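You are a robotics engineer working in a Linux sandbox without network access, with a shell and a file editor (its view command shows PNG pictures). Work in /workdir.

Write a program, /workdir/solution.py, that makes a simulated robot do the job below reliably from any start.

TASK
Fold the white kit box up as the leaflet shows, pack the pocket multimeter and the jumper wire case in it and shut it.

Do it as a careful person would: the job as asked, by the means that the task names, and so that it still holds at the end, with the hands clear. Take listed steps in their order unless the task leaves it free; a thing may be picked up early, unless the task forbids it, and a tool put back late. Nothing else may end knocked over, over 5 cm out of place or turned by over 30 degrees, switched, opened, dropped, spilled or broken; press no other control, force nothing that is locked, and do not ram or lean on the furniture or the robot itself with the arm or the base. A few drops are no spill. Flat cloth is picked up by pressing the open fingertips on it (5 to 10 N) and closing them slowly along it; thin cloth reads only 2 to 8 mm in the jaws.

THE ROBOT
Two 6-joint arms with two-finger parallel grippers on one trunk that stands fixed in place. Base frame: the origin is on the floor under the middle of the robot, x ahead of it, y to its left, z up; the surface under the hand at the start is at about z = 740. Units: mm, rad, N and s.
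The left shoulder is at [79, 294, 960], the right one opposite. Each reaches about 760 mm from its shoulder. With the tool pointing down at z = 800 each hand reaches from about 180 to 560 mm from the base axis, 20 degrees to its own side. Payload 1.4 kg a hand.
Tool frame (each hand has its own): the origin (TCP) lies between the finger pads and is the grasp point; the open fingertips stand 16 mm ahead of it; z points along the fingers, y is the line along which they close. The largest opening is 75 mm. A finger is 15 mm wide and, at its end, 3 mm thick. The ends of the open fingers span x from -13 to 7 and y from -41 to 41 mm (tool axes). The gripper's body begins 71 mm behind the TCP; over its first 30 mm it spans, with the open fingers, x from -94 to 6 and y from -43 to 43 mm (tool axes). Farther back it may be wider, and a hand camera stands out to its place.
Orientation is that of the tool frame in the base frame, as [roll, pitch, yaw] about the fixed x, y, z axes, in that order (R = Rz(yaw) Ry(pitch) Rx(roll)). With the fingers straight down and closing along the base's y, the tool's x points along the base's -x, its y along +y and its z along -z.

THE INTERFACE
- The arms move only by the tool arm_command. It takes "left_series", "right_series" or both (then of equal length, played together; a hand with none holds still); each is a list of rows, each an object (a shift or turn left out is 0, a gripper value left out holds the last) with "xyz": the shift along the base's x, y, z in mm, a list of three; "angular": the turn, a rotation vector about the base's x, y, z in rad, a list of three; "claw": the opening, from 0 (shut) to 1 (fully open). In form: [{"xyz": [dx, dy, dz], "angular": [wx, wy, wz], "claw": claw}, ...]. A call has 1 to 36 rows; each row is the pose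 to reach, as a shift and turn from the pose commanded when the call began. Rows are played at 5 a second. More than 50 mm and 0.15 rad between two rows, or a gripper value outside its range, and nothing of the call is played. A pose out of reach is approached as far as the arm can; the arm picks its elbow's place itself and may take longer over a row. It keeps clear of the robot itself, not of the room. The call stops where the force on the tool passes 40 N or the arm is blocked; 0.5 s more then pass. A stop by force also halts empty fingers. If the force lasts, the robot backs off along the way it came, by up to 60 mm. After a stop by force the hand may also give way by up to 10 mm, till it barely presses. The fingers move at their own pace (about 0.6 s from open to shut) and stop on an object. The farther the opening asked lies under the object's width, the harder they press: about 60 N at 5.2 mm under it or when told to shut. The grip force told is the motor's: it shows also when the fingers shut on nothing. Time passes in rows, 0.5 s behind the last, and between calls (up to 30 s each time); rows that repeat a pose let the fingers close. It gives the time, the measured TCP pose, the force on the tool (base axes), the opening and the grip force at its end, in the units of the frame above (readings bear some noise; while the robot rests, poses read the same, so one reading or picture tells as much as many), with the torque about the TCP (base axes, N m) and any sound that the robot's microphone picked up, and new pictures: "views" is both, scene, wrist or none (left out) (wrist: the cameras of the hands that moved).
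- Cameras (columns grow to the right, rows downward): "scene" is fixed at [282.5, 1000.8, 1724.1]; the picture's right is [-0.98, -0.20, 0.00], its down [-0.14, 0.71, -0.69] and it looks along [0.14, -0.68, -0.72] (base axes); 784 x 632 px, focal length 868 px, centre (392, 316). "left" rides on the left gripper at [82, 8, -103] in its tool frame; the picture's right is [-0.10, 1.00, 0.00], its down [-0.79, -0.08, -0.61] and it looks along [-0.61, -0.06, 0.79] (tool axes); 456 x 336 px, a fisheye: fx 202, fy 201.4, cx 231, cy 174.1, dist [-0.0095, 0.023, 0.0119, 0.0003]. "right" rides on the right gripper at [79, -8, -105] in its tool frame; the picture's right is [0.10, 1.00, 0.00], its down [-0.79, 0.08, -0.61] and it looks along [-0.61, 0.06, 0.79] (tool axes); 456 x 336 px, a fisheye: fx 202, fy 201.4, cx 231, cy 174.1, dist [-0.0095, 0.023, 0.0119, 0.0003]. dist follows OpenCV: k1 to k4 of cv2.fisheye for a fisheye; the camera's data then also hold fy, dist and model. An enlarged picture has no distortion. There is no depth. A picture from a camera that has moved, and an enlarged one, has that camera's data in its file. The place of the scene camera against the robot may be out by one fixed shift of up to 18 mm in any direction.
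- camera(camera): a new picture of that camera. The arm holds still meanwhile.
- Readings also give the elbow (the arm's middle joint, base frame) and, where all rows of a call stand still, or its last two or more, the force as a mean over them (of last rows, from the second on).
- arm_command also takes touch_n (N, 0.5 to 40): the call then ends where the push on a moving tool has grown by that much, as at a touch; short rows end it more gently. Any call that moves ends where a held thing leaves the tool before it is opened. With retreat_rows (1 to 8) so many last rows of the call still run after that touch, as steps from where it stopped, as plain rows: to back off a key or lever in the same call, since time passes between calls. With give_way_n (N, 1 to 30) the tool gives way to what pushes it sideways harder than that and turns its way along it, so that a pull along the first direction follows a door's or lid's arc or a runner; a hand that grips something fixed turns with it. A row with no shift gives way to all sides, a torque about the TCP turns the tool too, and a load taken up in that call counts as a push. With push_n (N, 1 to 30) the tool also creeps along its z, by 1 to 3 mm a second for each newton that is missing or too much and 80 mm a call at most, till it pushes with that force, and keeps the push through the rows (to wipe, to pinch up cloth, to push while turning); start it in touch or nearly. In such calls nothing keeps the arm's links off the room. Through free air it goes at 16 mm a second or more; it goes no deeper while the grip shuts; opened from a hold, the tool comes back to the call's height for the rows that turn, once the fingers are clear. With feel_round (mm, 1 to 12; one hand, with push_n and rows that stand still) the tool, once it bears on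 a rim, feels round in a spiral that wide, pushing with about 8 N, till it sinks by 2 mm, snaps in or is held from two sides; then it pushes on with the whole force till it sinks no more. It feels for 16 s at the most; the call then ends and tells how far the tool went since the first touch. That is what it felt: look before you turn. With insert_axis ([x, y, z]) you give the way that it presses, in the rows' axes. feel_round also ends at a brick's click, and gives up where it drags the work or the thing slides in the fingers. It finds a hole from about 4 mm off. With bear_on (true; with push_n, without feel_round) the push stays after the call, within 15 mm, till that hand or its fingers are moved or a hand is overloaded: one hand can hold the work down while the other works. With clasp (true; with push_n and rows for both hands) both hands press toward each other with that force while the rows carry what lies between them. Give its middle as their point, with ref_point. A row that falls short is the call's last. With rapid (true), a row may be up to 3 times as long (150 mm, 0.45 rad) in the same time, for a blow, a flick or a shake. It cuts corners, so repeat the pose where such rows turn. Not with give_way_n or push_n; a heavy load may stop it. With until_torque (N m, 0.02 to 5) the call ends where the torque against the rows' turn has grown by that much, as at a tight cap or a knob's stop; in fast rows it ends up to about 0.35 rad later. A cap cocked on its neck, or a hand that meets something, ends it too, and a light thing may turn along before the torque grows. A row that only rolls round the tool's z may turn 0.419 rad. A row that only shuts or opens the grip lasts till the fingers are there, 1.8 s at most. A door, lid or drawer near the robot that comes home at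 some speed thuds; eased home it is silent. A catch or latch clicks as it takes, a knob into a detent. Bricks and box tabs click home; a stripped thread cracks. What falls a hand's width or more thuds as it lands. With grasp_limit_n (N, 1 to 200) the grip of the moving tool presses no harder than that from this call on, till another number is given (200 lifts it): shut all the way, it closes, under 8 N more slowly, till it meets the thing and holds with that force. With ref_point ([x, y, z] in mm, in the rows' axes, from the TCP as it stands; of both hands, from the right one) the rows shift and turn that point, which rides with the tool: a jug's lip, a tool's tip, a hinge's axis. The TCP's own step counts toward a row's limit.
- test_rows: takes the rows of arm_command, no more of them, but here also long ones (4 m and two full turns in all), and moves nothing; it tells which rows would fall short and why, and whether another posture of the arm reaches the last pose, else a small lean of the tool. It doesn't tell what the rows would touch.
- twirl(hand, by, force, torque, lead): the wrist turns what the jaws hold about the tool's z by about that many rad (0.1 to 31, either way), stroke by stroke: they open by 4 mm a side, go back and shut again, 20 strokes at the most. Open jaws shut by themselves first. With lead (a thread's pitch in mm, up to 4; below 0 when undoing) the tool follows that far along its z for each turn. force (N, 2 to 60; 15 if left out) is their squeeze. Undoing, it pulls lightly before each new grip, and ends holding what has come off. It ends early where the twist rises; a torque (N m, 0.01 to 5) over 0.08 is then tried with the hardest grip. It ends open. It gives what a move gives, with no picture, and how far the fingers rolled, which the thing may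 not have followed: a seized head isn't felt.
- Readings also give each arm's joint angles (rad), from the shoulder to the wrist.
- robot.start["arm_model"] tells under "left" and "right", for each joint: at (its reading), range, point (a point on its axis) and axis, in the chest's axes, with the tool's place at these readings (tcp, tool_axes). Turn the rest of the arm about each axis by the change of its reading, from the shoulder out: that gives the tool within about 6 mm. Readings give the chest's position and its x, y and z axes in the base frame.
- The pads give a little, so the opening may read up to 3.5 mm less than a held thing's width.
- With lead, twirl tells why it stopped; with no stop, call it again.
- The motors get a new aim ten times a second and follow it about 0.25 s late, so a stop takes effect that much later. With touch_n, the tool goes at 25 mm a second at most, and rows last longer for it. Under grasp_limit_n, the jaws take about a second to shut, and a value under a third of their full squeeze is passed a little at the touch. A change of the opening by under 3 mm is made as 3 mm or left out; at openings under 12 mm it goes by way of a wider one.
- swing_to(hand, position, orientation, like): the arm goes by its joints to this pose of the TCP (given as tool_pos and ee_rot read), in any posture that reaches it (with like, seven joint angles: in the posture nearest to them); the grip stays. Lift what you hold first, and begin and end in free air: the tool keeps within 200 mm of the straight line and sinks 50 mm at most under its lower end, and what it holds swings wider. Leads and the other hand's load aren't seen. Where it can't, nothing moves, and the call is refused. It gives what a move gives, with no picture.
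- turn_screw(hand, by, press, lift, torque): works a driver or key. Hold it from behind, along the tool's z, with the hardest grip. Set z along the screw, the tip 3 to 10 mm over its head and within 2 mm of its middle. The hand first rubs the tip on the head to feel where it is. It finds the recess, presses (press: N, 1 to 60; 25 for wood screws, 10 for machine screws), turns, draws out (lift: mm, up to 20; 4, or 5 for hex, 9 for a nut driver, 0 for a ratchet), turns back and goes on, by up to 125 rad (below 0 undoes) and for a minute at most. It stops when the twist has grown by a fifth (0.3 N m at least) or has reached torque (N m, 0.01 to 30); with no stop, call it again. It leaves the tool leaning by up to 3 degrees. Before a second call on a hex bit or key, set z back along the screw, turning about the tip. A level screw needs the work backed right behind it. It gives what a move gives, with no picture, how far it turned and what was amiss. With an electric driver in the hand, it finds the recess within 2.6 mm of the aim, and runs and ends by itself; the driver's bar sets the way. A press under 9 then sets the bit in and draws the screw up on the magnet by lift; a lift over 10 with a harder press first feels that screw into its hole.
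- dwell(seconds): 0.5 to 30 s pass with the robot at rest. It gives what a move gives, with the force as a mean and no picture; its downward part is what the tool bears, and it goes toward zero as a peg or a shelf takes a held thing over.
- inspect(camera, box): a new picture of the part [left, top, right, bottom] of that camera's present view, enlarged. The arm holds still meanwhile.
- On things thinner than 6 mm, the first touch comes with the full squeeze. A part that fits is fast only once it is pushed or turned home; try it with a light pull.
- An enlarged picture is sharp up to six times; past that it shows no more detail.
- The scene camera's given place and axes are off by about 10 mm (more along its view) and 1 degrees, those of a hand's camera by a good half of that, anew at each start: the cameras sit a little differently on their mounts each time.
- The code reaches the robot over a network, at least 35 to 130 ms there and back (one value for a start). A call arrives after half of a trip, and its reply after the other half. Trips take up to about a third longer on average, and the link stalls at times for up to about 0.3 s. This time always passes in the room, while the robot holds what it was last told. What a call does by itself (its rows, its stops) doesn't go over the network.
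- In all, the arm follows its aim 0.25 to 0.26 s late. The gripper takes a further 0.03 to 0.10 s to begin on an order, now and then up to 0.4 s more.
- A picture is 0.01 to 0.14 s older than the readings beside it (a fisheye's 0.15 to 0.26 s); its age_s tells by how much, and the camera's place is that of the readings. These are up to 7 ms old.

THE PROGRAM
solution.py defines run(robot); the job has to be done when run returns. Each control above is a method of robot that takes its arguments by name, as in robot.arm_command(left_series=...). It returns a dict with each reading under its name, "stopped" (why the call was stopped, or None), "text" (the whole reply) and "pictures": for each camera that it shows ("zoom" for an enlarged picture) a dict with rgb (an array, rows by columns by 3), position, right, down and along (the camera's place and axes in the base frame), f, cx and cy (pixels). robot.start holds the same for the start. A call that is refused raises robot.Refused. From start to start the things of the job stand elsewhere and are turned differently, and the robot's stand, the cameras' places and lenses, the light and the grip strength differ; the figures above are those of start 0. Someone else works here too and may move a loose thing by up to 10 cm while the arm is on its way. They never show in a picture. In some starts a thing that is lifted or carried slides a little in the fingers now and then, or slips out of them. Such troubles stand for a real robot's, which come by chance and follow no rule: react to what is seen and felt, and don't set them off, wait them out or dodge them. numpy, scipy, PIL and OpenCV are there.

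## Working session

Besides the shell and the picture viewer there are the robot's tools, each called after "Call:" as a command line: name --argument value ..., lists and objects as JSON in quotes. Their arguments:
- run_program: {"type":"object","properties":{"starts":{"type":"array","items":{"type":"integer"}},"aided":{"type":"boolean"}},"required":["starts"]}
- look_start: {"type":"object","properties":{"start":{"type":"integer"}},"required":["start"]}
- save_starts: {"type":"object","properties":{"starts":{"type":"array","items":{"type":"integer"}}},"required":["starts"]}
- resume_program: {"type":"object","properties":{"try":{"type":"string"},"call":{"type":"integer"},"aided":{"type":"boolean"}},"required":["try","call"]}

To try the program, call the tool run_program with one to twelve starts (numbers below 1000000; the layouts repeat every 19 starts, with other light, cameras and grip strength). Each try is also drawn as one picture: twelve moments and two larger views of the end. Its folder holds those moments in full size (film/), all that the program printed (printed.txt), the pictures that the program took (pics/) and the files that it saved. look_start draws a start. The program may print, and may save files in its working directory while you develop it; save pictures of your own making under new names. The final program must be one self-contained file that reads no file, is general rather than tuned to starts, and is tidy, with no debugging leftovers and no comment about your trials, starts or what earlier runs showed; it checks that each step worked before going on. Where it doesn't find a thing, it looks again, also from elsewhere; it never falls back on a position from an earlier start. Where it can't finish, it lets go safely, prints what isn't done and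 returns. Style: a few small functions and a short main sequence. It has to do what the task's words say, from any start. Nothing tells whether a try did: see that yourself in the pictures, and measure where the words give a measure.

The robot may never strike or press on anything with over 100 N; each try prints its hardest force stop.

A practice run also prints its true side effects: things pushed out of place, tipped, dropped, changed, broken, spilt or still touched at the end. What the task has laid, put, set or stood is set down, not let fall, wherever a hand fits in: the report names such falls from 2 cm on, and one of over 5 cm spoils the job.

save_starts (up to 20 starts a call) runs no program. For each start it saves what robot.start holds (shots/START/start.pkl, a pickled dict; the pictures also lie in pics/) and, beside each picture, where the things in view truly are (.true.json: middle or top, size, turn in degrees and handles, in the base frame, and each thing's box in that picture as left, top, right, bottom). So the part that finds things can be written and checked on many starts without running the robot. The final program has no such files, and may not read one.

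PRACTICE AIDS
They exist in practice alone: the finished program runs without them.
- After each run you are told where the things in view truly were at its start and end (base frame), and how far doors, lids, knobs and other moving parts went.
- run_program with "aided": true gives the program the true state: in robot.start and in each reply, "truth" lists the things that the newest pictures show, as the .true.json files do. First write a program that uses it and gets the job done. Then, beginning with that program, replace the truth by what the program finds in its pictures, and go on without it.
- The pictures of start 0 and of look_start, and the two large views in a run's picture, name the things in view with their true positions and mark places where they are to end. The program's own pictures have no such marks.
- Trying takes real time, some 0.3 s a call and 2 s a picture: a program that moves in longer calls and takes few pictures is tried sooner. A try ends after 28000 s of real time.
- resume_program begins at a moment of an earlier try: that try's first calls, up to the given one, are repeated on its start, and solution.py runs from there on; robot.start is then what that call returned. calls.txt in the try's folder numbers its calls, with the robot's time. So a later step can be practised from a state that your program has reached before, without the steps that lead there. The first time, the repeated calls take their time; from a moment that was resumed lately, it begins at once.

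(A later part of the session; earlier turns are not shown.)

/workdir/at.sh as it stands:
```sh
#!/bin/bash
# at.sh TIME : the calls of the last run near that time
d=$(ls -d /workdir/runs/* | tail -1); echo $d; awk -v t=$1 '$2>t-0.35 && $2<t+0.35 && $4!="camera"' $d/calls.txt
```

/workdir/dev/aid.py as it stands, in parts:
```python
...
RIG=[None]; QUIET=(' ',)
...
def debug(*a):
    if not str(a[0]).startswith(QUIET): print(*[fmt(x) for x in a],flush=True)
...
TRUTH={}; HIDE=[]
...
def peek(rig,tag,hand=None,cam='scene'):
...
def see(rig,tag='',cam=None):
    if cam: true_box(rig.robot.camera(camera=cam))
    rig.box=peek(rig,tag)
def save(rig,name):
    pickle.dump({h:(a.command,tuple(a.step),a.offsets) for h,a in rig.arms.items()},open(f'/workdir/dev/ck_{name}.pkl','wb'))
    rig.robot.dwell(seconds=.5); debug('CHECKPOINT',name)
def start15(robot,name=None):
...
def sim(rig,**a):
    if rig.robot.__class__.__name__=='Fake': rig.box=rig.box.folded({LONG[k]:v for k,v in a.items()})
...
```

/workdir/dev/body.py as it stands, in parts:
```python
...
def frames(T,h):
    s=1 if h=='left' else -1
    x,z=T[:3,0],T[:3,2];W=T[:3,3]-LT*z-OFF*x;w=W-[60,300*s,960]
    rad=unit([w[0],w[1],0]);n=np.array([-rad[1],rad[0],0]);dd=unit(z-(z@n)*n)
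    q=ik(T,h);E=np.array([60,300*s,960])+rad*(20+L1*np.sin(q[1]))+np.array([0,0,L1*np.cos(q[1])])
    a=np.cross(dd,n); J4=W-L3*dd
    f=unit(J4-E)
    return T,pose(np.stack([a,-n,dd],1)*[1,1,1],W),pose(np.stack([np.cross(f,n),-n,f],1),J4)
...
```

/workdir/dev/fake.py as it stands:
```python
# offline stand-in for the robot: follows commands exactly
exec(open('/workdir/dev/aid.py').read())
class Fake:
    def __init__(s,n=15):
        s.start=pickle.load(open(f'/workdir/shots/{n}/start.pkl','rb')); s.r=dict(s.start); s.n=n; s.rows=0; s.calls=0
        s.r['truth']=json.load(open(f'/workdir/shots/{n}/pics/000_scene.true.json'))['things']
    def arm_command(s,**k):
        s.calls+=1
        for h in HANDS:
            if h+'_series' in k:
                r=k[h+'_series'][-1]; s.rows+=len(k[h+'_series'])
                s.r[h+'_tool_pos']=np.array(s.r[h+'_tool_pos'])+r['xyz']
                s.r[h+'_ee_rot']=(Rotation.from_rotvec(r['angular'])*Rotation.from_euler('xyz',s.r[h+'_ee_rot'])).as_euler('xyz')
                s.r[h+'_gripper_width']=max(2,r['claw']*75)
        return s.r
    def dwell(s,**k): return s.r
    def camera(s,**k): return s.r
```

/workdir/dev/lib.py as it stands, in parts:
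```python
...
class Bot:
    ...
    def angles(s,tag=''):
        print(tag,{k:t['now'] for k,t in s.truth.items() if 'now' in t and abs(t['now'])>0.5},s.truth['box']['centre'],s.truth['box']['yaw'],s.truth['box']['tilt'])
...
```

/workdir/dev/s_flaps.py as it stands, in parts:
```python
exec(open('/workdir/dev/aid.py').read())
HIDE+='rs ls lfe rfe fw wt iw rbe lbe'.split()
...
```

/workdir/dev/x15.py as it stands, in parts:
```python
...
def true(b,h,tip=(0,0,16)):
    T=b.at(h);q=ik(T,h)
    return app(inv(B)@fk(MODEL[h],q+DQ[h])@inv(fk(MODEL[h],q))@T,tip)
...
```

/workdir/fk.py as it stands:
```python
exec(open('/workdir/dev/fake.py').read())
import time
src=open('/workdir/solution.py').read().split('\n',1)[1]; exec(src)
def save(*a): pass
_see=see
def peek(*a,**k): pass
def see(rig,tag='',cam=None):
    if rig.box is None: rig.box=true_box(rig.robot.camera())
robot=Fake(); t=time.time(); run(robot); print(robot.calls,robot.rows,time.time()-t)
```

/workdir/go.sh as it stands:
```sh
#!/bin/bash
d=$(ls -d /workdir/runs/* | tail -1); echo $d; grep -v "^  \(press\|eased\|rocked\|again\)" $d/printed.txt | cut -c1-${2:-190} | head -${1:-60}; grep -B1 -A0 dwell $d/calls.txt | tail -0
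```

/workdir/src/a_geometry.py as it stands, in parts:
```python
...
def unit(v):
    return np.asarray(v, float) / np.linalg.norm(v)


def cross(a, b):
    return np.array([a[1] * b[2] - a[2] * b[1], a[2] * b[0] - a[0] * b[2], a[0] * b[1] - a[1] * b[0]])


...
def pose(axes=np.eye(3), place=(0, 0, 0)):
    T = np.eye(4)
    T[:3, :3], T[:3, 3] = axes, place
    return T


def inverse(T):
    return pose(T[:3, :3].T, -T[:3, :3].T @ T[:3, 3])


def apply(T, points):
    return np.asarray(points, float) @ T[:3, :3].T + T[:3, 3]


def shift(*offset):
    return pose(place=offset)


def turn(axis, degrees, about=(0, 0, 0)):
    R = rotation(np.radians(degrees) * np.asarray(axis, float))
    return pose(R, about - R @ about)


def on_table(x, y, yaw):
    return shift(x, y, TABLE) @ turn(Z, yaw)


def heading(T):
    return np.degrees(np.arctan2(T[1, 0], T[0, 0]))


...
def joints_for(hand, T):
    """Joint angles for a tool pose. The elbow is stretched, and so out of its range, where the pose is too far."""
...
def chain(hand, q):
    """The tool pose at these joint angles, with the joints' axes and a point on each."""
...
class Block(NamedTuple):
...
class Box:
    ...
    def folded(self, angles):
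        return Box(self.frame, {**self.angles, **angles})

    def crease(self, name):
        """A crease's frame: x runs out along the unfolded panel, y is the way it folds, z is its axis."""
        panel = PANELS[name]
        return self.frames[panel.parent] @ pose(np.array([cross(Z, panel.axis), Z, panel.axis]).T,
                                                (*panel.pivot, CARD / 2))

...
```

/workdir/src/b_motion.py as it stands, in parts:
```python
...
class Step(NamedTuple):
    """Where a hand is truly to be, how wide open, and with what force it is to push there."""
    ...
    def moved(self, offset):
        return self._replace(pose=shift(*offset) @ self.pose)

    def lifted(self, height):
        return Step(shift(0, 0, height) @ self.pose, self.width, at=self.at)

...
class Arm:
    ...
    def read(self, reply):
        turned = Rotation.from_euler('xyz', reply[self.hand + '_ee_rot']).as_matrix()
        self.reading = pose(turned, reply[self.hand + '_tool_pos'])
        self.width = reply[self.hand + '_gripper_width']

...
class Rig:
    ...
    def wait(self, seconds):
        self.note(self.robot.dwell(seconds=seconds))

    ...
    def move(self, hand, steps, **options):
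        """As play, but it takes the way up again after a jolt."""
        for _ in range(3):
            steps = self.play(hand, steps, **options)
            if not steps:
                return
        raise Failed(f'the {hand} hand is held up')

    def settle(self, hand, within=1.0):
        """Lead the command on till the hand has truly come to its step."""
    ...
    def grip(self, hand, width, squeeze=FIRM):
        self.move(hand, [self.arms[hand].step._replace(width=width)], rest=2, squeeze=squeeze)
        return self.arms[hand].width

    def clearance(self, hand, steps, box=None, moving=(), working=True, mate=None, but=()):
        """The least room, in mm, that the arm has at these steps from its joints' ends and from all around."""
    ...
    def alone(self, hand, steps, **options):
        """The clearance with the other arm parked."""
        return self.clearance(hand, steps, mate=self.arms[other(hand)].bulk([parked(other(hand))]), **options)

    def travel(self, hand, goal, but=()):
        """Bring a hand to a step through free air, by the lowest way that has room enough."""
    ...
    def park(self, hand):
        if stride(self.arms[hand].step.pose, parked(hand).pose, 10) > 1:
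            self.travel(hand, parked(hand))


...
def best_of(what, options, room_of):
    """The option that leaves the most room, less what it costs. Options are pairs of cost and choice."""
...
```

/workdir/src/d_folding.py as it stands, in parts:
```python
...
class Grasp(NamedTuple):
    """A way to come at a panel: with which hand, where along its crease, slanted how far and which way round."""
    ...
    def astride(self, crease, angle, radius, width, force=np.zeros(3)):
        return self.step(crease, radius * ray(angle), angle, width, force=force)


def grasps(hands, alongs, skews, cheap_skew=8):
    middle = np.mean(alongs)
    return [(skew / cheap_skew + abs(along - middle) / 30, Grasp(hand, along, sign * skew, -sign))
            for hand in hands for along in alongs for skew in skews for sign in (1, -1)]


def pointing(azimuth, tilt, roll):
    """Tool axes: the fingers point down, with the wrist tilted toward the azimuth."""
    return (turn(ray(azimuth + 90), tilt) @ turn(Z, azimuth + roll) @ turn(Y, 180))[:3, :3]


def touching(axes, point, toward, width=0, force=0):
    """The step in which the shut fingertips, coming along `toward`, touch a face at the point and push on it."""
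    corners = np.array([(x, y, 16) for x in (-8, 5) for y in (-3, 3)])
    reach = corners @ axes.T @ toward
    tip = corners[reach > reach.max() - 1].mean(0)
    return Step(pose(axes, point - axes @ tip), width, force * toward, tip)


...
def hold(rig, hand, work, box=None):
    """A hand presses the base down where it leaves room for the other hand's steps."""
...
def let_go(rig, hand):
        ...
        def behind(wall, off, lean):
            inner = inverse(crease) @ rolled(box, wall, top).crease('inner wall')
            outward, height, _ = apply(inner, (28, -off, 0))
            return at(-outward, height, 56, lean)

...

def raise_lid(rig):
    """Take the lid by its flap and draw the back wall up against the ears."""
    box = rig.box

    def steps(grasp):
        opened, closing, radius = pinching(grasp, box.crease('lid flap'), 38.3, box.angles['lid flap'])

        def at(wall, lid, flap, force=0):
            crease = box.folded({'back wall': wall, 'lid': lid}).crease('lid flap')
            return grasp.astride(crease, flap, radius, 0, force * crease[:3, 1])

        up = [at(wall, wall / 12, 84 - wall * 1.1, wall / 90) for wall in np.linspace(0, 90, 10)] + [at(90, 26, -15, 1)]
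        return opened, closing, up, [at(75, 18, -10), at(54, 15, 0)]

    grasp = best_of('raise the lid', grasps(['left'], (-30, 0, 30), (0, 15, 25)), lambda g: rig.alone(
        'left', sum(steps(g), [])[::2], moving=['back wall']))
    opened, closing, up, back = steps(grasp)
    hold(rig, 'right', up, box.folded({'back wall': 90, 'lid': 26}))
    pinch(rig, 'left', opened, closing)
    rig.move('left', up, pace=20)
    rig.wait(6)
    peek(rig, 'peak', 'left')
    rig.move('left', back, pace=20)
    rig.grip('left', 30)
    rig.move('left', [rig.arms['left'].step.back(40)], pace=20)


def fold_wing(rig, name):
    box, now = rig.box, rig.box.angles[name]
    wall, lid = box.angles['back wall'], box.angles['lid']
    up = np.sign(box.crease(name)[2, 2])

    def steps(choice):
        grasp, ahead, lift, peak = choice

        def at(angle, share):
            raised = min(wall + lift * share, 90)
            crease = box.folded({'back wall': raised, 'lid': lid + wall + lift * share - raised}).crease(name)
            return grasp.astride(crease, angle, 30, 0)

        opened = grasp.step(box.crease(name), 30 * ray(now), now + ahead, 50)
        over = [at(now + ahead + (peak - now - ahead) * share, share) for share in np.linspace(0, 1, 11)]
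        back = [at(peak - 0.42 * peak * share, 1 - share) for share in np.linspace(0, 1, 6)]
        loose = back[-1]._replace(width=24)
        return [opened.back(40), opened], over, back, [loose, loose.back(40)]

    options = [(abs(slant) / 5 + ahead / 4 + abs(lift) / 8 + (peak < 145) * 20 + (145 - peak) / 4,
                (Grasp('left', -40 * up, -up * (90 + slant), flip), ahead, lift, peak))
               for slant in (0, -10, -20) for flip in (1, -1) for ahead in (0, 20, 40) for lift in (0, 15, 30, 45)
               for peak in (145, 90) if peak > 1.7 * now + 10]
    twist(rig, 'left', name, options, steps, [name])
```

```bash
cd /workdir; tail -1 runs/071_start15/calls.txt; python - <<'E'
import json
for n in range(19):
    d={}
    for c in ('scene','left','right'):
        for t in json.load(open(f'/workdir/shots/{n}/pics/000_{c}.true.json'))['things']: d[t['name']]=t
    print(n,*[(k[:5],d[k]['centre'][:2],d[k]['yaw']) if k in d else None for k in ('white kit box','pocket multimeter','jumper wire case','leaflet')])
E
cat >> src/d_folding.py <<'E'


def lift_lid(rig):
    box = rig.box

    def steps(grasp):
        def at(wall, lid, flap):
            return grasp.astride(box.folded({'back wall': wall, 'lid': lid}).crease('lid flap'), flap, 26, 0)

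        now = box.angles['lid flap']
        up = [at(wall, 0, now) for wall in np.linspace(0, 88, 10)]
        return [up[0]._replace(width=40).back(50), up[0]._replace(width=40)], up, [at(50, 0, now)]

    grasp = best_of('lift the lid', grasps(['left'], (-30, 0, 30), (0, 15, 25, 40, 55)), lambda g: rig.alone(
        'left', sum(steps(g), [])[::2], moving=['back wall']))
E
cat > src/e_packing.py <<'E'


# ---------------------------------------------------------------- packing and shutting

def taking(frame, flip, tilt, height=4):
    """The step in which the open jaws stand astride a thing's width, tilted along its length."""
    axes = (frame @ turn(X, tilt) @ turn(Z, 90 * flip) @ turn(Y, 180))[:3, :3]
    return Step(pose(axes, apply(frame, (0, 0, height + abs(tilt) / 8)) - axes @ TIP), WIDEST)


def pack(rig, name, slot):
    thing = rig.things[name]
    width = 2 * thing.high[0]

    def steps(choice):
        flip, tilt, turned = choice
        return taking(thing.frame, flip, tilt), taking(rig.box.frame @ shift(slot, 2, CARD) @ turn(Z, turned), flip, tilt)

    def room(choice):
        take, put = steps(choice)
        return rig.clearance('right', [take, take.lifted(90), put.lifted(90), put._replace(width=width + 10)], but=[name])

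    options = [(abs(tilt) / 2, (flip, tilt, turned)) for flip in (1, -1) for tilt in (0, 15, -15, 30, -30) for turned in (0, 180)]
    take, put = steps(best_of('pack the ' + name, options, room))
    rig.travel('right', take.lifted(60))
    rig.move('right', [take.lifted(28)], pace=20, squeeze=FIRM)
    rig.settle('right', 1.5)
    rig.move('right', [take], pace=8)
    debug('held', rig.grip('right', 0, 30), rig.reply['right_contact_force'])
    rig.arms['right'].trim *= 0
    take, put = take._replace(width=0), put._replace(width=0)
    rig.move('right', [take.lifted(90)], pace=20)
    del rig.things[name]
    a, b = (joints_for('right', step.lifted(90).pose) for step in (take, put))
    rig.move('right', [Step(chain('right', a + (b - a) * s)[0], 0) for s in np.linspace(0, 1, 8)], pace=25)
    rig.move('right', [put.lifted(12)], pace=15)
    rig.settle('right', 1.5)
    peek(rig, 'over', 'right')
    rig.move('right', [put.lifted(-2)._replace(force=-2 * Z)], pace=4)
    peek(rig, 'down', 'right')
    rig.grip('right', width + 10)
    rig.move('right', [put._replace(width=width + 10).lifted(90)], pace=20)


def pushing(box, axes, wall, lid, radius=125, force=0 * Z):
    """The step in which a finger's back bears on the lid from behind."""
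    frame = box.folded({'back wall': wall, 'lid': lid}).frames['lid']
    if wall + lid >= 90:
        return touching(axes, apply(frame, (0, 128.7 + radius, 0)), frame[:3, 2])._replace(force=force)
    corner = apply(frame, (0, 283, 0))
    return touching(axes, corner - (153 - radius) * Z + 3 * box.frame[:3, 1], -box.frame[:3, 1])._replace(force=force)


def shut_lid(rig):
    box = rig.box
    wall, lid = box.angles['back wall'], box.angles['lid']

    def steps(axes):
        first = pushing(box, axes, wall, lid).moved(22 * box.frame[:3, 1])
        up = [pushing(box, axes, angle, lid) for angle in np.linspace(wall, 90, 5)]
        over = [pushing(box, axes, 90, angle) for angle in np.linspace(lid, 90, 10)]
        return [first.lifted(50), first], up, over

    options = [(abs(tilt) / 5, pointing(heading(box.frame) + 90, tilt, roll)) for tilt in (0, 10, 20) for roll in (90, -90)]
    coming, up, over = steps(best_of('shut the lid', options, lambda axes: rig.clearance(
        'left', sum(steps(axes), [])[::2], moving=['back wall'])))
    rig.travel('left', coming[0])
    rig.move('left', coming[1:], pace=15, squeeze=FIRM)
    rig.move('left', up, pace=15)
    peek(rig, 'up', 'left')
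    for step in over[1:]:
        rig.move('left', [step], pace=10)
        peek(rig, 'over', 'left')
    for force in (4, 8, 14):
        rig.move('left', [over[-1]._replace(force=-force * Z)], pace=10)
        peek(rig, f'press {force}', 'left')
    rig.wait(6)
    rig.move('left', [over[-1]], pace=10)
    rig.move('left', [over[-1].lifted(12)], pace=4)
    peek(rig, 'off', 'left')
    rig.move('left', [over[-1].lifted(70)], pace=10)
    peek(rig, 'off', 'left')
E
python - <<'E'
p='/workdir/src/d_folding.py'; s=open(p).read()
s=s[:s.index('\n\ndef lift_lid')]
a=s.index('def raise_lid('); b=s.index('def fold_wing(')
s=s[:a]+'''def raise_lid(rig):
    """Take the lid by a wing and draw the back wall up against the ears."""
    box = rig.box

    def steps(choice):
        name, grasp = choice

        def at(wall, lid, force=0):
            raised = box.folded({'back wall': wall, 'lid': lid})
            return grasp.astride(raised.crease(name), box.angles[name], 25, 0, force * raised.frames['lid'][:3, 2])

        up = [at(wall, wall / 12, wall / 90) for wall in np.linspace(0, 90, 10)] + [at(90, 26, 1)]
        opened, loose = up[0]._replace(width=40), at(54, 15)._replace(width=30)
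        return [opened.back(50), opened], up, [at(75, 18), at(54, 15)], [loose, loose.back(45)]

    options = [(abs(skew - 35) / 8, (name, Grasp('left', side * along, side * skew, flip)))
               for name, side in (('right lid wing', 1), ('left lid wing', -1))
               for along in (40, 60) for skew in (20, 35, 50, 65) for flip in (1, -1)]
    options += [(abs(skew - 35) / 8, (name, Grasp('left', side * along, -side * skew, flip)))
               for name, side in (('right lid wing', 1), ('left lid wing', -1))
               for along in (40, 60) for skew in (20, 35, 50, 65) for flip in (1, -1)]
    coming, up, back, leaving = steps(best_of('raise the lid', options, lambda c: rig.alone(
        'left', sum(steps(c), [])[::2], moving=['back wall'])))
    hold(rig, 'right', up, box.folded({'back wall': 90, 'lid': 26}))
    rig.travel('left', coming[0])
    rig.move('left', coming[1:], pace=12)
    rig.grip('left', 0)
    peek(rig, 'gripped', 'left')
    rig.move('left', up, pace=20)
    rig.wait(6)
    peek(rig, 'peak', 'left')
    rig.move('left', back, pace=20)
    rig.move('left', leaving[:1], rest=2)
    rig.move('left', leaving[1:], pace=20)
'''
open(p,'w').write(s)
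p='/workdir/dev/aid.py'; s=open(p).read()
s+='''
def items(rig):
    for k in ('pocket multimeter','jumper wire case'):
        t=TRUTH[k]; a=np.array(t['size'])/2
        rig.things[k]=Block(k,on_table(*t['centre'][:2],t['yaw']),(-a[0],-a[1],0),(a[0],a[1],2*a[2]))
'''
open(p,'w').write(s)
E
cat > solution.py <<'E'
exec(open('/workdir/dev/aid.py').read())
HIDE+='rs ls lfe rfe fw wt iw rbe lbe'.split()
def run(robot):
    rig=start15(robot,'flaps'); sim(rig,rs=89,ls=89,rfe=90,rbe=88,lfe=90,lbe=88,fw=90,iw=90,wt=90,rlw=95,llw=95,lfp=100)
    if robot.__class__.__name__=='Fake': rig.box=Box(on_table(402,62,0),rig.box.angles)
    raise_lid(rig); see(rig,'raised'); sim(rig,bw=50,l=10)
    rig.park('left'); let_go(rig,'right'); rig.park('right'); see(rig,'parked'); items(rig)
    pack(rig,'pocket multimeter',42); pack(rig,'jumper wire case',-42)
    rig.park('right'); see(rig,'packed')
    shut_lid(rig)
E
python fk.py
```

```text
546 1093.4 s dwell
0 ('white', [355.0, 145.0], 22.0) ('pocke', [308.0, -149.0], 38.0) ('jumpe', [461.0, -93.0], -78.0) None
1 ('white', [266.0, 37.0], -2.0) ('pocke', [323.0, -246.0], -104.0) ('jumpe', [484.0, -216.0], -145.0) None
2 ('white', [298.0, 143.0], 2.0) ('pocke', [252.0, -182.0], -140.0) ('jumpe', [410.0, -170.0], -52.0) None
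3 ('white', [498.0, 268.0], -15.0) ('pocke', [415.0, -128.0], -148.0) ('jumpe', [549.0, -12.0], 157.0) None
4 ('white', [493.0, 102.0], 22.0) ('pocke', [454.0, -315.0], 154.0) ('jumpe', [720.0, -138.0], 144.0) None
5 ('white', [305.0, 24.0], 3.0) ('pocke', [419.0, -316.0], -54.0) ('jumpe', [489.0, -167.0], -86.0) None
6 ('white', [284.0, 235.0], 7.0) ('pocke', [552.0, -140.0], 7.0) ('jumpe', [320.0, -125.0], -85.0) None
7 ('white', [277.0, 149.0], 8.0) ('pocke', [248.0, -201.0], -151.0) ('jumpe', [556.0, -142.0], 11.0) None
8 ('white', [370.0, 169.0], -31.0) ('pocke', [262.0, -174.0], -84.0) ('jumpe', [541.0, -139.0], 62.0) None
9 ('white', [429.0, -24.0], -28.0) ('pocke', [461.0, -344.0], -59.0) ('jumpe', [648.0, -174.0], 82.0) None
10 ('white', [316.0, 71.0], 11.0) ('pocke', [384.0, -183.0], -14.0) ('jumpe', [508.0, -180.0], -176.0) None
11 ('white', [464.0, 100.0], 12.0) ('pocke', [320.0, -214.0], 155.0) ('jumpe', [519.0, -261.0], -142.0) None
12 ('white', [396.0, 5.0], -17.0) ('pocke', [362.0, -304.0], 4.0) ('jumpe', [537.0, -260.0], -156.0) None
13 ('white', [428.0, 15.0], -30.0) ('pocke', [447.0, -311.0], 134.0) ('jumpe', [578.0, -216.0], 90.0) None
14 ('white', [322.0, 163.0], 22.0) ('pocke', [340.0, -173.0], 18.0) ('jumpe', [517.0, -74.0], -178.0) ('leafl', [614.0, 230.0], -97.0)
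15 ('white', [408.0, 105.0], 5.0) ('pocke', [339.0, -268.0], -165.0) ('jumpe', [467.0, -211.0], 131.0) None
16 ('white', [308.0, -52.0], 7.0) ('pocke', [347.0, -291.0], -169.0) ('jumpe', [559.0, -181.0], 60.0) None
17 ('white', [331.0, 142.0], 9.0) ('pocke', [457.0, -237.0], 149.0) ('jumpe', [509.0, -82.0], -50.0) None
18 ('white', [392.0, 61.0], 28.0) ('pocke', [352.0, -264.0], -126.0) ('jumpe', [526.0, -334.0], 82.0) None
plan raise the lid left lid wing left -60 -65 1 -70.4 jointsTraceback (most recent call last):
  File "/workdir/fk.py", line 9, in <module>
    robot=Fake(); t=time.time(); run(robot); print(robot.calls,robot.rows,time.time()-t)
                                 ~~~^^^^^^^
  File "<string>", line 5, in run
  File "/workdir/src/d_folding.py", line 429, in raise_lid
    coming, up, back, leaving = steps(best_of('raise the lid', options, lambda c: rig.alone(
                                      ~~~~~~~^^^^^^^^^^^^^^^^^^^^^^^^^^^^^^^^^^^^^^^^^^^^^^^
        'left', sum(steps(c), [])[::2], moving=['back wall'])))
        ^^^^^^^^^^^^^^^^^^^^^^^^^^^^^^^^^^^^^^^^^^^^^^^^^^^^^^
  File "/workdir/src/b_motion.py", line 228, in best_of
    raise Failed(f'no room to {what}')
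Failed: no room to raise the lid
```

```bash
cd /workdir; python - <<'E'
p='/workdir/src/d_folding.py'; s=open(p).read()
s=s.replace("""        up = [at(wall, wall / 12, wall / 90) for wall in np.linspace(0, 90, 10)] + [at(90, 26, 1)]
        opened, loose = up[0]._replace(width=40), at(54, 15)._replace(width=30)
        return [opened.back(50), opened], up, [at(75, 18), at(54, 15)], [loose, loose.back(45)]
""","""        up = [at(wall, wall / 12, wall / 90) for wall in np.linspace(0, 70, 9)]
        opened, loose = up[0]._replace(width=40), at(42, 0)._replace(width=30)
        return [opened.back(50), opened], up, [at(56, 0), at(42, 0)], [loose, loose.back(45)]
""")
s=s.replace("box.folded({'back wall': 90, 'lid': 26}))","box.folded({'back wall': 70, 'lid': 6}))")
s=s.replace("for skew in (20, 35, 50, 65) for flip","for skew in (20, 35, 50) for flip")
open(p,'w').write(s)
E
sed -i 's/sim(rig,bw=50,l=10)/sim(rig,bw=40,l=0)/' solution.py; python fk.py
```

```text
plan raise the lid left lid wing left -60 -35 1 -2.8 jointsTraceback (most recent call last):
  File "/workdir/fk.py", line 9, in <module>
    robot=Fake(); t=time.time(); run(robot); print(robot.calls,robot.rows,time.time()-t)
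                                 ~~~^^^^^^^
  File "<string>", line 5, in run
  File "/workdir/src/d_folding.py", line 429, in raise_lid
    coming, up, back, leaving = steps(best_of('raise the lid', options, lambda c: rig.alone(
                                      ~~~~~~~^^^^^^^^^^^^^^^^^^^^^^^^^^^^^^^^^^^^^^^^^^^^^^^
        'left', sum(steps(c), [])[::2], moving=['back wall'])))
        ^^^^^^^^^^^^^^^^^^^^^^^^^^^^^^^^^^^^^^^^^^^^^^^^^^^^^^
  File "/workdir/src/b_motion.py", line 228, in best_of
    raise Failed(f'no room to {what}')
Failed: no room to raise the lid
```

```bash
cd /workdir; cat > dev/t.py <<'E'
exec(open('/workdir/dev/fake.py').read())
robot=Fake(); rig=Rig(robot); RIG[0]=rig
box=rig.box=Box(on_table(402,62,0),{'right lid wing':95,'left lid wing':95,'lid flap':100,'right side':89,'left side':89})
for name,side in (('right lid wing',1),('left lid wing',-1)):
  for flip in (1,-1):
    for skew in (-50,-35,-20,0,20,35,50):
        g=Grasp('left',side*55,side*skew,flip)
        out=[]
        for wall in (0,20,40,55,70,90):
            st=g.astride(box.folded({'back wall':wall}).crease(name),95,25,0)
            r=rig.alone('left',[st],moving=['back wall']); out.append(f'{r:5.0f}{rig.tightest[:2]}')
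        print(name[:5],flip,skew,*out)
E
python dev/t.py
```

```text
right 1 -50   -26ri   -66jo  -188jo  -244jo  -280jo  -311jo
right 1 -35    34ri    -8jo  -118jo  -196jo  -246jo  -288jo
right 1 -20    62jo    28jo   -33jo  -138jo  -199jo  -256jo
right 1 0    83jo    57jo    17jo   -38jo  -129jo  -197jo
right 1 20    94st    79jo    47jo    15jo   -75jo  -135jo
right 1 35    62ta    96jo    66jo    38jo    -9jo   -98jo
right 1 50    -4ta    90jo    82jo    59jo    23jo   -71jo
right -1 -50   -18ri   -64jo  -165jo  -227jo  -269jo  -304jo
right -1 -35   -21ri    -5ri  -108jo  -173jo  -228jo  -277jo
right -1 -20    26ri    50ri   -32jo  -119jo  -177jo  -239jo
right -1 0    89ri    90jo    30jo   -65jo  -112jo  -176jo
right -1 20    70jo    95jo    60jo    10jo   -69jo  -118jo
right -1 35    49jo    78jo    74jo    36jo   -36jo   -86jo
right -1 50    17jo    56jo    80jo    54jo    10jo   -63jo
left  1 -50   -18le   -18le   -66jo  -118jo  -163jo  -211jo
left  1 -35   -21le    -5le   -30jo   -87jo  -140jo  -211jo
left  1 -20    26le    50le     3jo   -53jo  -110jo  -207jo
left  1 0    89le    99jo    41jo    -9jo   -64jo  -171jo
left  1 20    69jo   100st    70jo    29jo   -20jo  -104jo
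left  1 35    37jo    93jo    85jo    53jo    11jo   -60jo
left  1 50    -5jo    61jo    96jo    73jo    40jo   -19jo
left  -1 -50   -18jo   -90jo  -154jo  -139jo  -185jo  -249jo
left  -1 -35    23jo   -44jo  -115jo  -156jo  -161jo  -254jo
left  -1 -20    56jo    -4jo   -75jo  -122jo  -159jo  -231jo
left  -1 0    89jo    38jo   -27jo   -77jo  -120jo  -165jo
left  -1 20    97st    72jo    12jo   -36jo   -81jo  -131jo
left  -1 35    62ta    94st    41jo    -7jo   -53jo  -106jo
left  -1 50    -4ta    92st    71jo    24jo   -24jo   -79jo
```

```bash
cd /workdir; python - <<'E'
p='/workdir/src/d_folding.py'; s=open(p).read()
s=s.replace("np.linspace(0, 70, 9)","np.linspace(0, 64, 9)").replace("at(42, 0)","at(38, 0)").replace("at(56, 0)","at(50, 0)")
a=s.index("    options += [(abs(skew - 35)"); b=s.index("    coming, up, back, leaving = steps(best_of('raise the lid'")
s=s[:a]+s[b:]
s=s.replace("for skew in (20, 35, 50) for flip","for skew in (30, 38, 46) for flip")
open(p,'w').write(s)
E
sed -i 's/sim(rig,bw=40,l=0)/sim(rig,bw=35,l=0)/' solution.py; python fk.py
```

```text
plan raise the lid left lid wing left -60 -38 1 14.9 joints
plan hold the box z[0.0, 0.57, -0.82] x[-0.82, -0.47, -0.33] 6.7 wall top
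plan pack the pocket multimeter 1 30 0 19.0 right side
held 2 [-0.8, 0.7, 0.1]
plan pack the jumper wire case -1 0 180 23.2 left side
held 2 [-0.8, 0.7, 0.1]
plan shut the lid z[0.0, 0.0, -1.0] x[-1.0, 0.0, -0.0] 36.0 joints
72 521 2.499516248703003
```

Call:
resume_program --try "071_start15" --call 546 --aided true

```text
start 15: the program ran to its end; ended at 1245 s after 94 calls; force stops 0; side effects: kit box lid is still touched; picture: runs/072_start15/film.png
truly, at the start (base frame, mm): white kit box middle [408.0, 105.0, 741.0], turned 5.0 degrees; pocket multimeter middle [339.0, -268.0, 751.0], turned -165.0 degrees; white kit box inside top [408.0, 107.0, 743.0], turned 5.0 degrees; jumper wire case middle [467.0, -211.0, 749.0], turned 131.0 degrees; white kit box inner wall middle [421.0, -53.0, 741.0], turned to 0.0 degrees (shut 90.0, open 0.0); white kit box wall top middle [419.0, -26.0, 741.0], turned to -0.0 degrees (shut 90.0, open 0.0); white kit box left front ear middle [297.0, -12.0, 741.0], turned to -0.0 degrees (shut 90.0, open 0.0); white kit box lid flap middle [383.0, 405.0, 741.0], turned to 0.0 degrees (shut 90.0, open 0.0); white kit box front wall middle [417.0, 0.0, 741.0], turned to -0.0 degrees (shut 90.0, open 0.0); white kit box left lid wing middle [281.0, 304.0, 741.0], turned to 0.0 degrees (shut 90.0, open 0.0); white kit box lid middle [391.0, 310.0, 741.0], turned to 0.0 degrees (shut 90.0, open 0.0); white kit box right front ear middle [537.0, 8.0, 741.0], turned to -0.0 degrees (shut 90.0, open 0.0); white kit box left back ear middle [280.0, 200.0, 741.0], turned to 0.0 degrees (shut 90.0, open 0.0); white kit box left side middle [288.0, 95.0, 741.0], turned to 0.0 degrees (shut 90.0, open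 0.0); white kit box right lid wing middle [501.0, 322.0, 741.0], turned to 0.0 degrees (shut 90.0, open 0.0); white kit box back wall middle [399.0, 210.0, 741.0], turned to -0.0 degrees (shut 90.0, open 0.0)
truly, at the end (base frame, mm): white kit box middle [402.0, 61.0, 741.0], turned 0.0 degrees; pocket multimeter middle [443.0, 67.0, 754.0], turned 1.0 degrees; white kit box inside top [402.0, 63.0, 743.0], turned 0.0 degrees; white kit box lid flap middle [402.0, 7.0, 840.0], turned to 102.2 degrees (shut 90.0, open 0.0); white kit box lid middle [401.0, 79.0, 823.0], turned to 68.8 degrees (shut 90.0, open 0.0); white kit box wall top middle [402.0, -18.0, 789.0], turned to 77.6 degrees (shut 90.0, open 0.0); white kit box inner wall middle [402.0, -14.0, 767.0], turned to 101.3 degrees (shut 90.0, open 0.0); white kit box front wall middle [402.0, -21.0, 765.0], turned to 89.5 degrees (shut 90.0, open 0.0); white kit box right lid wing middle [491.0, 69.0, 809.0], turned to 96.7 degrees (shut 90.0, open 0.0); white kit box left lid wing middle [311.0, 68.0, 809.0], turned to 93.4 degrees (shut 90.0, open 0.0); white kit box right front ear middle [470.0, -17.0, 766.0], turned to 89.6 degrees (shut 90.0, open 0.0); white kit box right side middle [498.0, 62.0, 765.0], turned to 88.9 degrees (shut 90.0, open 0.0); white kit box left side middle [305.0, 60.0, 765.0], turned to 88.9 degrees (shut 90.0, open 0.0); white kit box back wall middle [401.0, 145.0, 765.0], turned to 83.9 degrees (shut 90.0, open 0.0); white kit box right back ear middle [472.0, 140.0, 765.0], turned to 89.1 degrees (shut 90.0, open 0.0); white kit box left back ear middle [331.0, 139.0, 765.0], turned to 89.1 degrees (shut 90.0, open 0.0)
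truly, parts that move: white kit box inner wall turns from 90 (shut) to 0 (open) degrees: 0 at the start, 0 to 101.3 on the way, 101.3 at the end; white kit box wall top turns from 90 (shut) to 0 (open) degrees: -0 at the start, -0 to 78.3 on the way, 77.6 at the end; white kit box left front ear turns from 90 (shut) to 0 (open) degrees: -0 at the start, -0 to -0 on the way, -0 at the end; white kit box lid flap turns from 90 (shut) to 0 (open) degrees: 0 at the start, 0 to 171.3 on the way, 102.2 at the end; white kit box front wall turns from 90 (shut) to 0 (open) degrees: -0 at the start, -0 to 89.6 on the way, 89.5 at the end; white kit box left lid wing turns from 90 (shut) to 0 (open) degrees: 0 at the start, 0 to 159 on the way, 93.4 at the end; white kit box lid turns from 90 (shut) to 0 (open) degrees: 0 at the start, -0.9 to 85.7 on the way, 68.8 at the end; white kit box right front ear turns from 90 (shut) to 0 (open) degrees: -0 at the start, -0 to 89.9 on the way, 89.6 at the end
102| r [-66.7 -3.9 18. ][-17.4 -3.9 17.9] e[ 0.2 0.6 -1. ][0. 0.1 0.1] w49.3 F[0 0 0]
[1201.0] down 402,62,0.4 bw=23 rlw=97 llw=93 lfp=102| r [-67.5 -5.4 8.9][-18.2 -5.2 8.8] e[-0.6 -0.9 3.8][0. 0.1 0.3] w49.3 F[-1 -3 4]
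[1209.9] packed 402,62,0.5 bw=23 rlw=97 llw=93 lfp=102
plan shut the lid z[0.0, 0.0, -1.0] x[-1.0, -0.01, -0.0] 36.3 joints
[1218.4] up 401,61,0.3 bw=81 l=9 rlw=97 llw=93 lfp=102| l [ -7.5 95.9 175.2][ -7.5 95.9 175.2] e[-1.1 4. 0.3][ 0.8 0.1 -0. ] w0.0 F[-4 2 0]
[1219.6] over 401,61,0.4 bw=88 l=9 rlw=97 llw=93 lfp=102| l [ -7.3 71.3 174.1][ -7.3 71.3 174.1] e[-1.2 4.7 1.9][ 0.7 -0.1 -0. ] w0.0 F[-2 1 1]
[1220.9] over 401,61,0.4 bw=90 l=14 rlw=97 llw=93 lfp=102| l [ -7.5 51.3 169.2][ -7.5 51.3 169.2] e[-1.3 6. 2.2][ 0.7 0.2 -0. ] w0.0 F[-2 3 1]
[1222.2] over 401,61,0.3 bw=90 l=24 rlw=97 llw=93 lfp=102| l [ -8.2 30.1 160.3][ -8.2 30.1 160.3] e[-2.2 4.9 2.2][ 0.8 0.2 -0. ] w0.0 F[-2 2 0]
[1223.4] over 401,61,0.3 bw=90 l=34 rlw=97 llw=93 lfp=102| l [ -8.1 13.4 149.2][ -8.1 13.4 149.2] e[-2. 6.3 3.3][ 0.9 0.6 -0.1] w0.0 F[0 0 2]
[1224.7] over 401,61,0.2 bw=90 l=44 rlw=97 llw=93 lfp=102| l [ -7.2 -1.8 133.8][ -7.2 -1.8 133.8] e[-1.2 7. 3.1][ 0.9 0.5 -0.1] w0.0 F[2 0 1]
[1225.9] over 401,61,0.2 bw=90 l=56 rlw=97 llw=93 lfp=102| l [ -7.5 -17.3 115.3][ -7.5 -17.3 115.3] e[-1.7 4.4 2.4][ 0.8 0.2 -0.2] w0.0 F[-2 2 1]
[1227.2] over 401,61,0.2 bw=90 l=67 rlw=97 llw=93 lfp=102| l [ -7.6 -28.6 95.5][ -7.6 -28.6 95.5] e[-1.8 2.6 2.4][ 0.9 0.4 -0.1] w0.0 F[-2 2 0]
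[1228.5] over 401,61,0.3 bw=90 l=76 rlw=97 llw=93 lfp=102| l [ -7.3 -34.6 76.5][ -7.3 -34.6 76.5] e[-1.4 2.8 4.5][ 0.6 0.3 -0.2] w0.0 F[1 0 2]
[1229.7] over 401,61,0.3 bw=90 l=85 rlw=97 llw=93 lfp=102| l [ -7.5 -38. 57.4][ -7.5 -38. 57.4] e[-1.5 4.5 7.3][ 0.5 0.4 -0.1] w0.0 F[-2 1 3]
[1230.8] press 4 401,61,0.3 bw=90 l=86 rlw=97 llw=93 lfp=102| l [ -7.3 -37.3 56.8][ -7.3 -37.3 56.8] e[-1.3 5.2 6.7][ 0.6 0.4 -0.1] w0.0 F[0 2 7]
[1231.9] press 8 401,61,0.3 bw=90 l=86 rlw=97 llw=93 lfp=102| l [ -7.2 -37.6 56.1][ -7.2 -37.6 56.1] e[-1.4 5. 6. ][ 0.4 0.1 -0.2] w0.0 F[ 1 0 12]
[1233.1] press 14 401,61,0.3 bw=90 l=86 rlw=97 llw=93 lfp=102| l [ -7.3 -37.3 54.8][ -7.3 -37.3 54.8] e[-1.4 5.2 4.7][ 0.7 0.1 -0.2] w0.0 F[ 2 0 19]
[1242.7] off 401,61,0.3 bw=90 l=85 rlw=97 llw=93 lfp=102| l [ -7. -38.9 59.5][ -7. -38.9 59.5] e[-1. 3.7 -2.6][ 0.4 0.5 -0.1] w0.0 F[0 1 0]
[1244.6] off 401,61,0.3 bw=84 l=69 rlw=97 llw=93 lfp=102| l [ -6. -39.7 115.6][ -6. -39.7 115.6] e[-0. 2.9 -4.6][ 0.4 0.5 -0.2] w0.0 F[-1 1 1]
```

```bash
cd /workdir; ./go.sh 18; ls runs/072_start15/film runs/072_start15/pics | head -30 | tr '\n' ' '
```

```text
/workdir/runs/072_start15
[1093.4] start 402,62,0.4 rlw=97 llw=94 lfp=102
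plan raise the lid left lid wing left -60 -38 1 14.4 joints
plan hold the box z[-0.0, 0.57, -0.82] x[-0.82, -0.48, -0.33] 5.0 wall top
[1116.5] gripped 401,62,0.4 rlw=97 llw=94 lfp=102| l [-90.4 222.1 26.7][-92.5 222.1 26.9] e[-1.1 0.2 0.3][ 0.2 0.4 -0. ] w2.1 F[0 1 2]
[1128.8] peak 402,62,0.4 bw=59 l=10 rlw=97 llw=94 lfp=102| l [-90.5 114.7 137.7][-92.6 114.5 137.7] e[-1.3 2.6 -1.9][-0.4 0.2 0.2] w2.1 F[-1 2 0]
[1134.0] raised 402,62,0.4 bw=23 rlw=97 llw=93 lfp=102
[1149.2] parked 401,62,0.4 bw=23 rlw=97 llw=93 lfp=102
plan pack the pocket multimeter 1 15 0 12.2 joints
held 53.6 [-0.2, 0.3, 2.0]
[1176.2] over 401,62,0.4 bw=23 rlw=97 llw=93 lfp=102| r [14.8 -5.1 18. ][68.4 -5. 17.7] e[-0.3 -0.8 -1.3][0. 0.3 0.2] w53.6 F[ 0 0 -1]
[1178.5] down 402,62,0.4 bw=23 rlw=97 llw=93 lfp=102| r [14.3 -5.6 7.5][67.9 -5.7 7.3] e[-0.6 -1.2 2.2][-0.2 0.2 -0. ] w53.6 F[-5 -4 2]
plan pack the jumper wire case -1 0 180 23.7 left side
held 49.3 [1.6, -0.1, 1.0]
[1199.1] over 402,62,0.4 bw=23 rlw=97 llw=93 lfp=102| r [-66.7 -3.9 18. ][-17.4 -3.9 17.9] e[ 0.2 0.6 -1. ][0. 0.1 0.1] w49.3 F[0 0 0]
[1201.0] down 402,62,0.4 bw=23 rlw=97 llw=93 lfp=102| r [-67.5 -5.4 8.9][-18.2 -5.2 8.8] e[-0.6 -0.9 3.8][0. 0.1 0.3] w49.3 F[-1 -3 4]
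[1209.9] packed 402,62,0.5 bw=23 rlw=97 llw=93 lfp=102
plan shut the lid z[0.0, 0.0, -1.0] x[-1.0, -0.01, -0.0] 36.3 joints
[1218.4] up 401,61,0.3 bw=81 l=9 rlw=97 llw=93 lfp=102| l [ -7.5 95.9 175.2][ -7.5 95.9 175.2] e[-1.1 4. 0.3][ 0.8 0.1 -0. ] w0.0 F[-4 2 0]
runs/072_start15/film: 00_793s.png 01_929s.png 02_1088s.png 03_1129s.png 04_1176s.png 05_1201s.png 06_1218s.png 07_1222s.png 08_1226s.png 09_1230s.png 10_1233s.png 11_1245s.png  runs/072_start15/pics: 613_scene.json 613_scene.png 624_scene.json 624_scene.png 627_scene.json 627_scene.png 631_scene.json 631_scene.png 636_scene.json 636_scene.png 651_scene.json 651_scene.png 653_scene.json 653_scene.png 666_scene.json 
```

View /workdir/runs/072_start15/film.png

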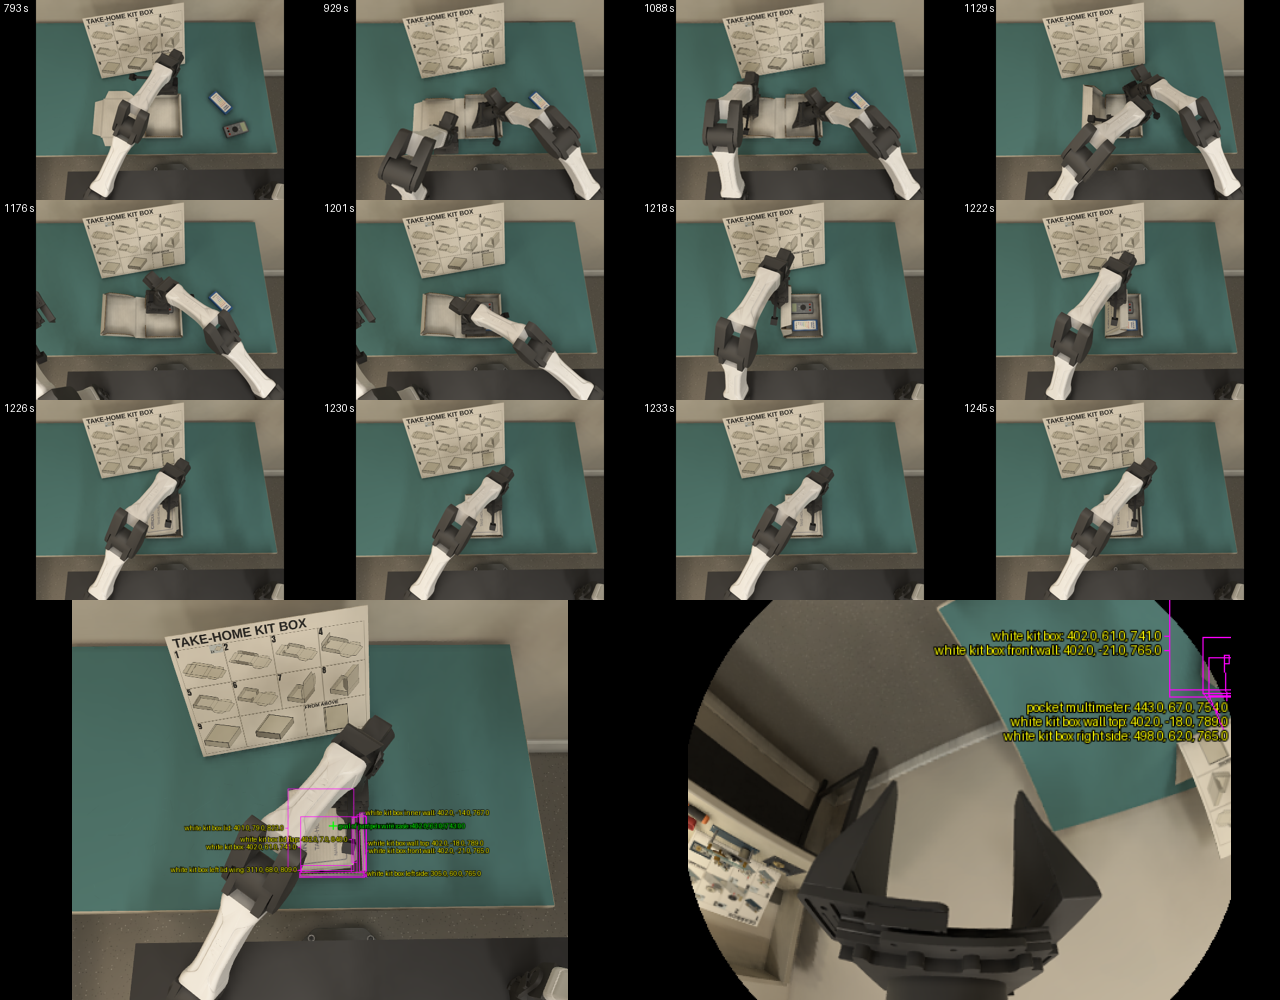

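```bash
cd /workdir; ./at.sh 1233.1; ./at.sh 1209.9; cat > solution.py <<'E'
exec(open('/workdir/dev/aid.py').read())
from PIL import Image
def run(robot):
    rig=start15(robot)
    def look(eye,at,name):
        best=None
        for roll in range(0,360,30):
            z=unit(np.array(at)-eye); x=unit(cross(z,Z)); R=np.array([x,cross(z,x),z]).T@turn(Z,roll)[:3,:3]
            M=pose(np.array([[.1,1,0],[-.79,.08,-.61],[-.61,.06,.79]]).T,(79,-8,-105))
            T=pose(R,eye)@inverse(M); T[:3,:3]=Rotation.from_matrix(T[:3,:3]).as_matrix()
            st=Step(T,75); r=rig.clearance('right',[st],working=False)
            if best is None or r>best[0]: best=(r,st)
        debug(name,best[0])
        if best[0]>5:
            rig.travel('right',best[1]); r=robot.inspect(camera='right',box=[131,74,331,274]); Image.fromarray(r['pictures']['zoom']['rgb']).save(name+'.png')
            r=robot.camera(camera='right')
            for t in r['truth']: debug(t['name'],t.get('centre'),t.get('now'),t.get('yaw'))
    look(np.array([400,-170,860.]),[400,-10,790],'a')
E
```

```text
/workdir/runs/072_start15
633 1233.1 s arm_command
/workdir/runs/072_start15
605 1209.9 s arm_command
```

Call:
resume_program --try "072_start15" --call 633 --aided true

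```text
start 15: the program ran to its end; ended at 1233 s after 1 calls; force stops 0; side effects: kit box lid is still touched; picture: runs/073_start15/film.png
truly, at the start (base frame, mm): white kit box middle [408.0, 105.0, 741.0], turned 5.0 degrees; pocket multimeter middle [339.0, -268.0, 751.0], turned -165.0 degrees; white kit box inside top [408.0, 107.0, 743.0], turned 5.0 degrees; jumper wire case middle [467.0, -211.0, 749.0], turned 131.0 degrees; white kit box inner wall middle [421.0, -53.0, 741.0], turned to 0.0 degrees (shut 90.0, open 0.0); white kit box wall top middle [419.0, -26.0, 741.0], turned to -0.0 degrees (shut 90.0, open 0.0); white kit box left front ear middle [297.0, -12.0, 741.0], turned to -0.0 degrees (shut 90.0, open 0.0); white kit box lid flap middle [383.0, 405.0, 741.0], turned to 0.0 degrees (shut 90.0, open 0.0); white kit box front wall middle [417.0, 0.0, 741.0], turned to -0.0 degrees (shut 90.0, open 0.0); white kit box left lid wing middle [281.0, 304.0, 741.0], turned to 0.0 degrees (shut 90.0, open 0.0); white kit box lid middle [391.0, 310.0, 741.0], turned to 0.0 degrees (shut 90.0, open 0.0); white kit box right front ear middle [537.0, 8.0, 741.0], turned to -0.0 degrees (shut 90.0, open 0.0); white kit box left back ear middle [280.0, 200.0, 741.0], turned to 0.0 degrees (shut 90.0, open 0.0); white kit box left side middle [288.0, 95.0, 741.0], turned to 0.0 degrees (shut 90.0, open 0.0); white kit box right lid wing middle [501.0, 322.0, 741.0], turned to 0.0 degrees (shut 90.0, open 0.0); white kit box back wall middle [399.0, 210.0, 741.0], turned to -0.0 degrees (shut 90.0, open 0.0)
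truly, at the end (base frame, mm): white kit box middle [402.0, 61.0, 741.0], turned 0.0 degrees; white kit box inside top [402.0, 63.0, 743.0], turned 0.0 degrees; white kit box lid middle [401.0, 66.0, 794.0], turned to 85.6 degrees (shut 90.0, open 0.0); white kit box lid flap middle [402.0, -8.0, 780.0], turned to 102.5 degrees (shut 90.0, open 0.0); white kit box wall top middle [402.0, -18.0, 789.0], turned to 77.6 degrees (shut 90.0, open 0.0); white kit box inner wall middle [402.0, -14.0, 767.0], turned to 101.3 degrees (shut 90.0, open 0.0); white kit box front wall middle [402.0, -21.0, 765.0], turned to 89.5 degrees (shut 90.0, open 0.0); white kit box left lid wing middle [311.0, 61.0, 776.0], turned to 93.4 degrees (shut 90.0, open 0.0); white kit box right lid wing middle [491.0, 62.0, 776.0], turned to 96.7 degrees (shut 90.0, open 0.0); white kit box left side middle [305.0, 60.0, 765.0], turned to 88.9 degrees (shut 90.0, open 0.0); white kit box right side middle [498.0, 62.0, 765.0], turned to 88.9 degrees (shut 90.0, open 0.0); white kit box back wall middle [401.0, 142.0, 765.0], turned to 90.5 degrees (shut 90.0, open 0.0); white kit box left back ear middle [331.0, 139.0, 765.0], turned to 90.1 degrees (shut 90.0, open 0.0); white kit box right back ear middle [472.0, 140.0, 765.0], turned to 90.1 degrees (shut 90.0, open 0.0); leaflet middle [732.0, 170.0, 873.0], turned -79.0 degrees
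truly, parts that move: white kit box inner wall turns from 90 (shut) to 0 (open) degrees: 0 at the start, 0 to 101.3 on the way, 101.3 at the end; white kit box wall top turns from 90 (shut) to 0 (open) degrees: -0 at the start, -0 to 77.7 on the way, 77.6 at the end; white kit box left front ear turns from 90 (shut) to 0 (open) degrees: -0 at the start, -0 to -0 on the way, -0 at the end; white kit box lid flap turns from 90 (shut) to 0 (open) degrees: 0 at the start, 0 to 102.5 on the way, 102.5 at the end; white kit box front wall turns from 90 (shut) to 0 (open) degrees: -0 at the start, -0 to 89.6 on the way, 89.5 at the end; white kit box left lid wing turns from 90 (shut) to 0 (open) degrees: 0 at the start, 0 to 94.2 on the way, 93.4 at the end; white kit box lid turns from 90 (shut) to 0 (open) degrees: 0 at the start, -0.7 to 85.6 on the way, 85.6 at the end; white kit box right front ear turns from 90 (shut) to 0 (open) degrees: -0 at the start, -0 to -0 on the way, -0 at the end
NO STATE
[1233.1] start 401,61,0.3 rs=89 ls=89 rbe=90 lbe=90 fw=90 wt=78 iw=101 bw=90 l=86 rlw=97 llw=93 lfp=102
a -2.8
```

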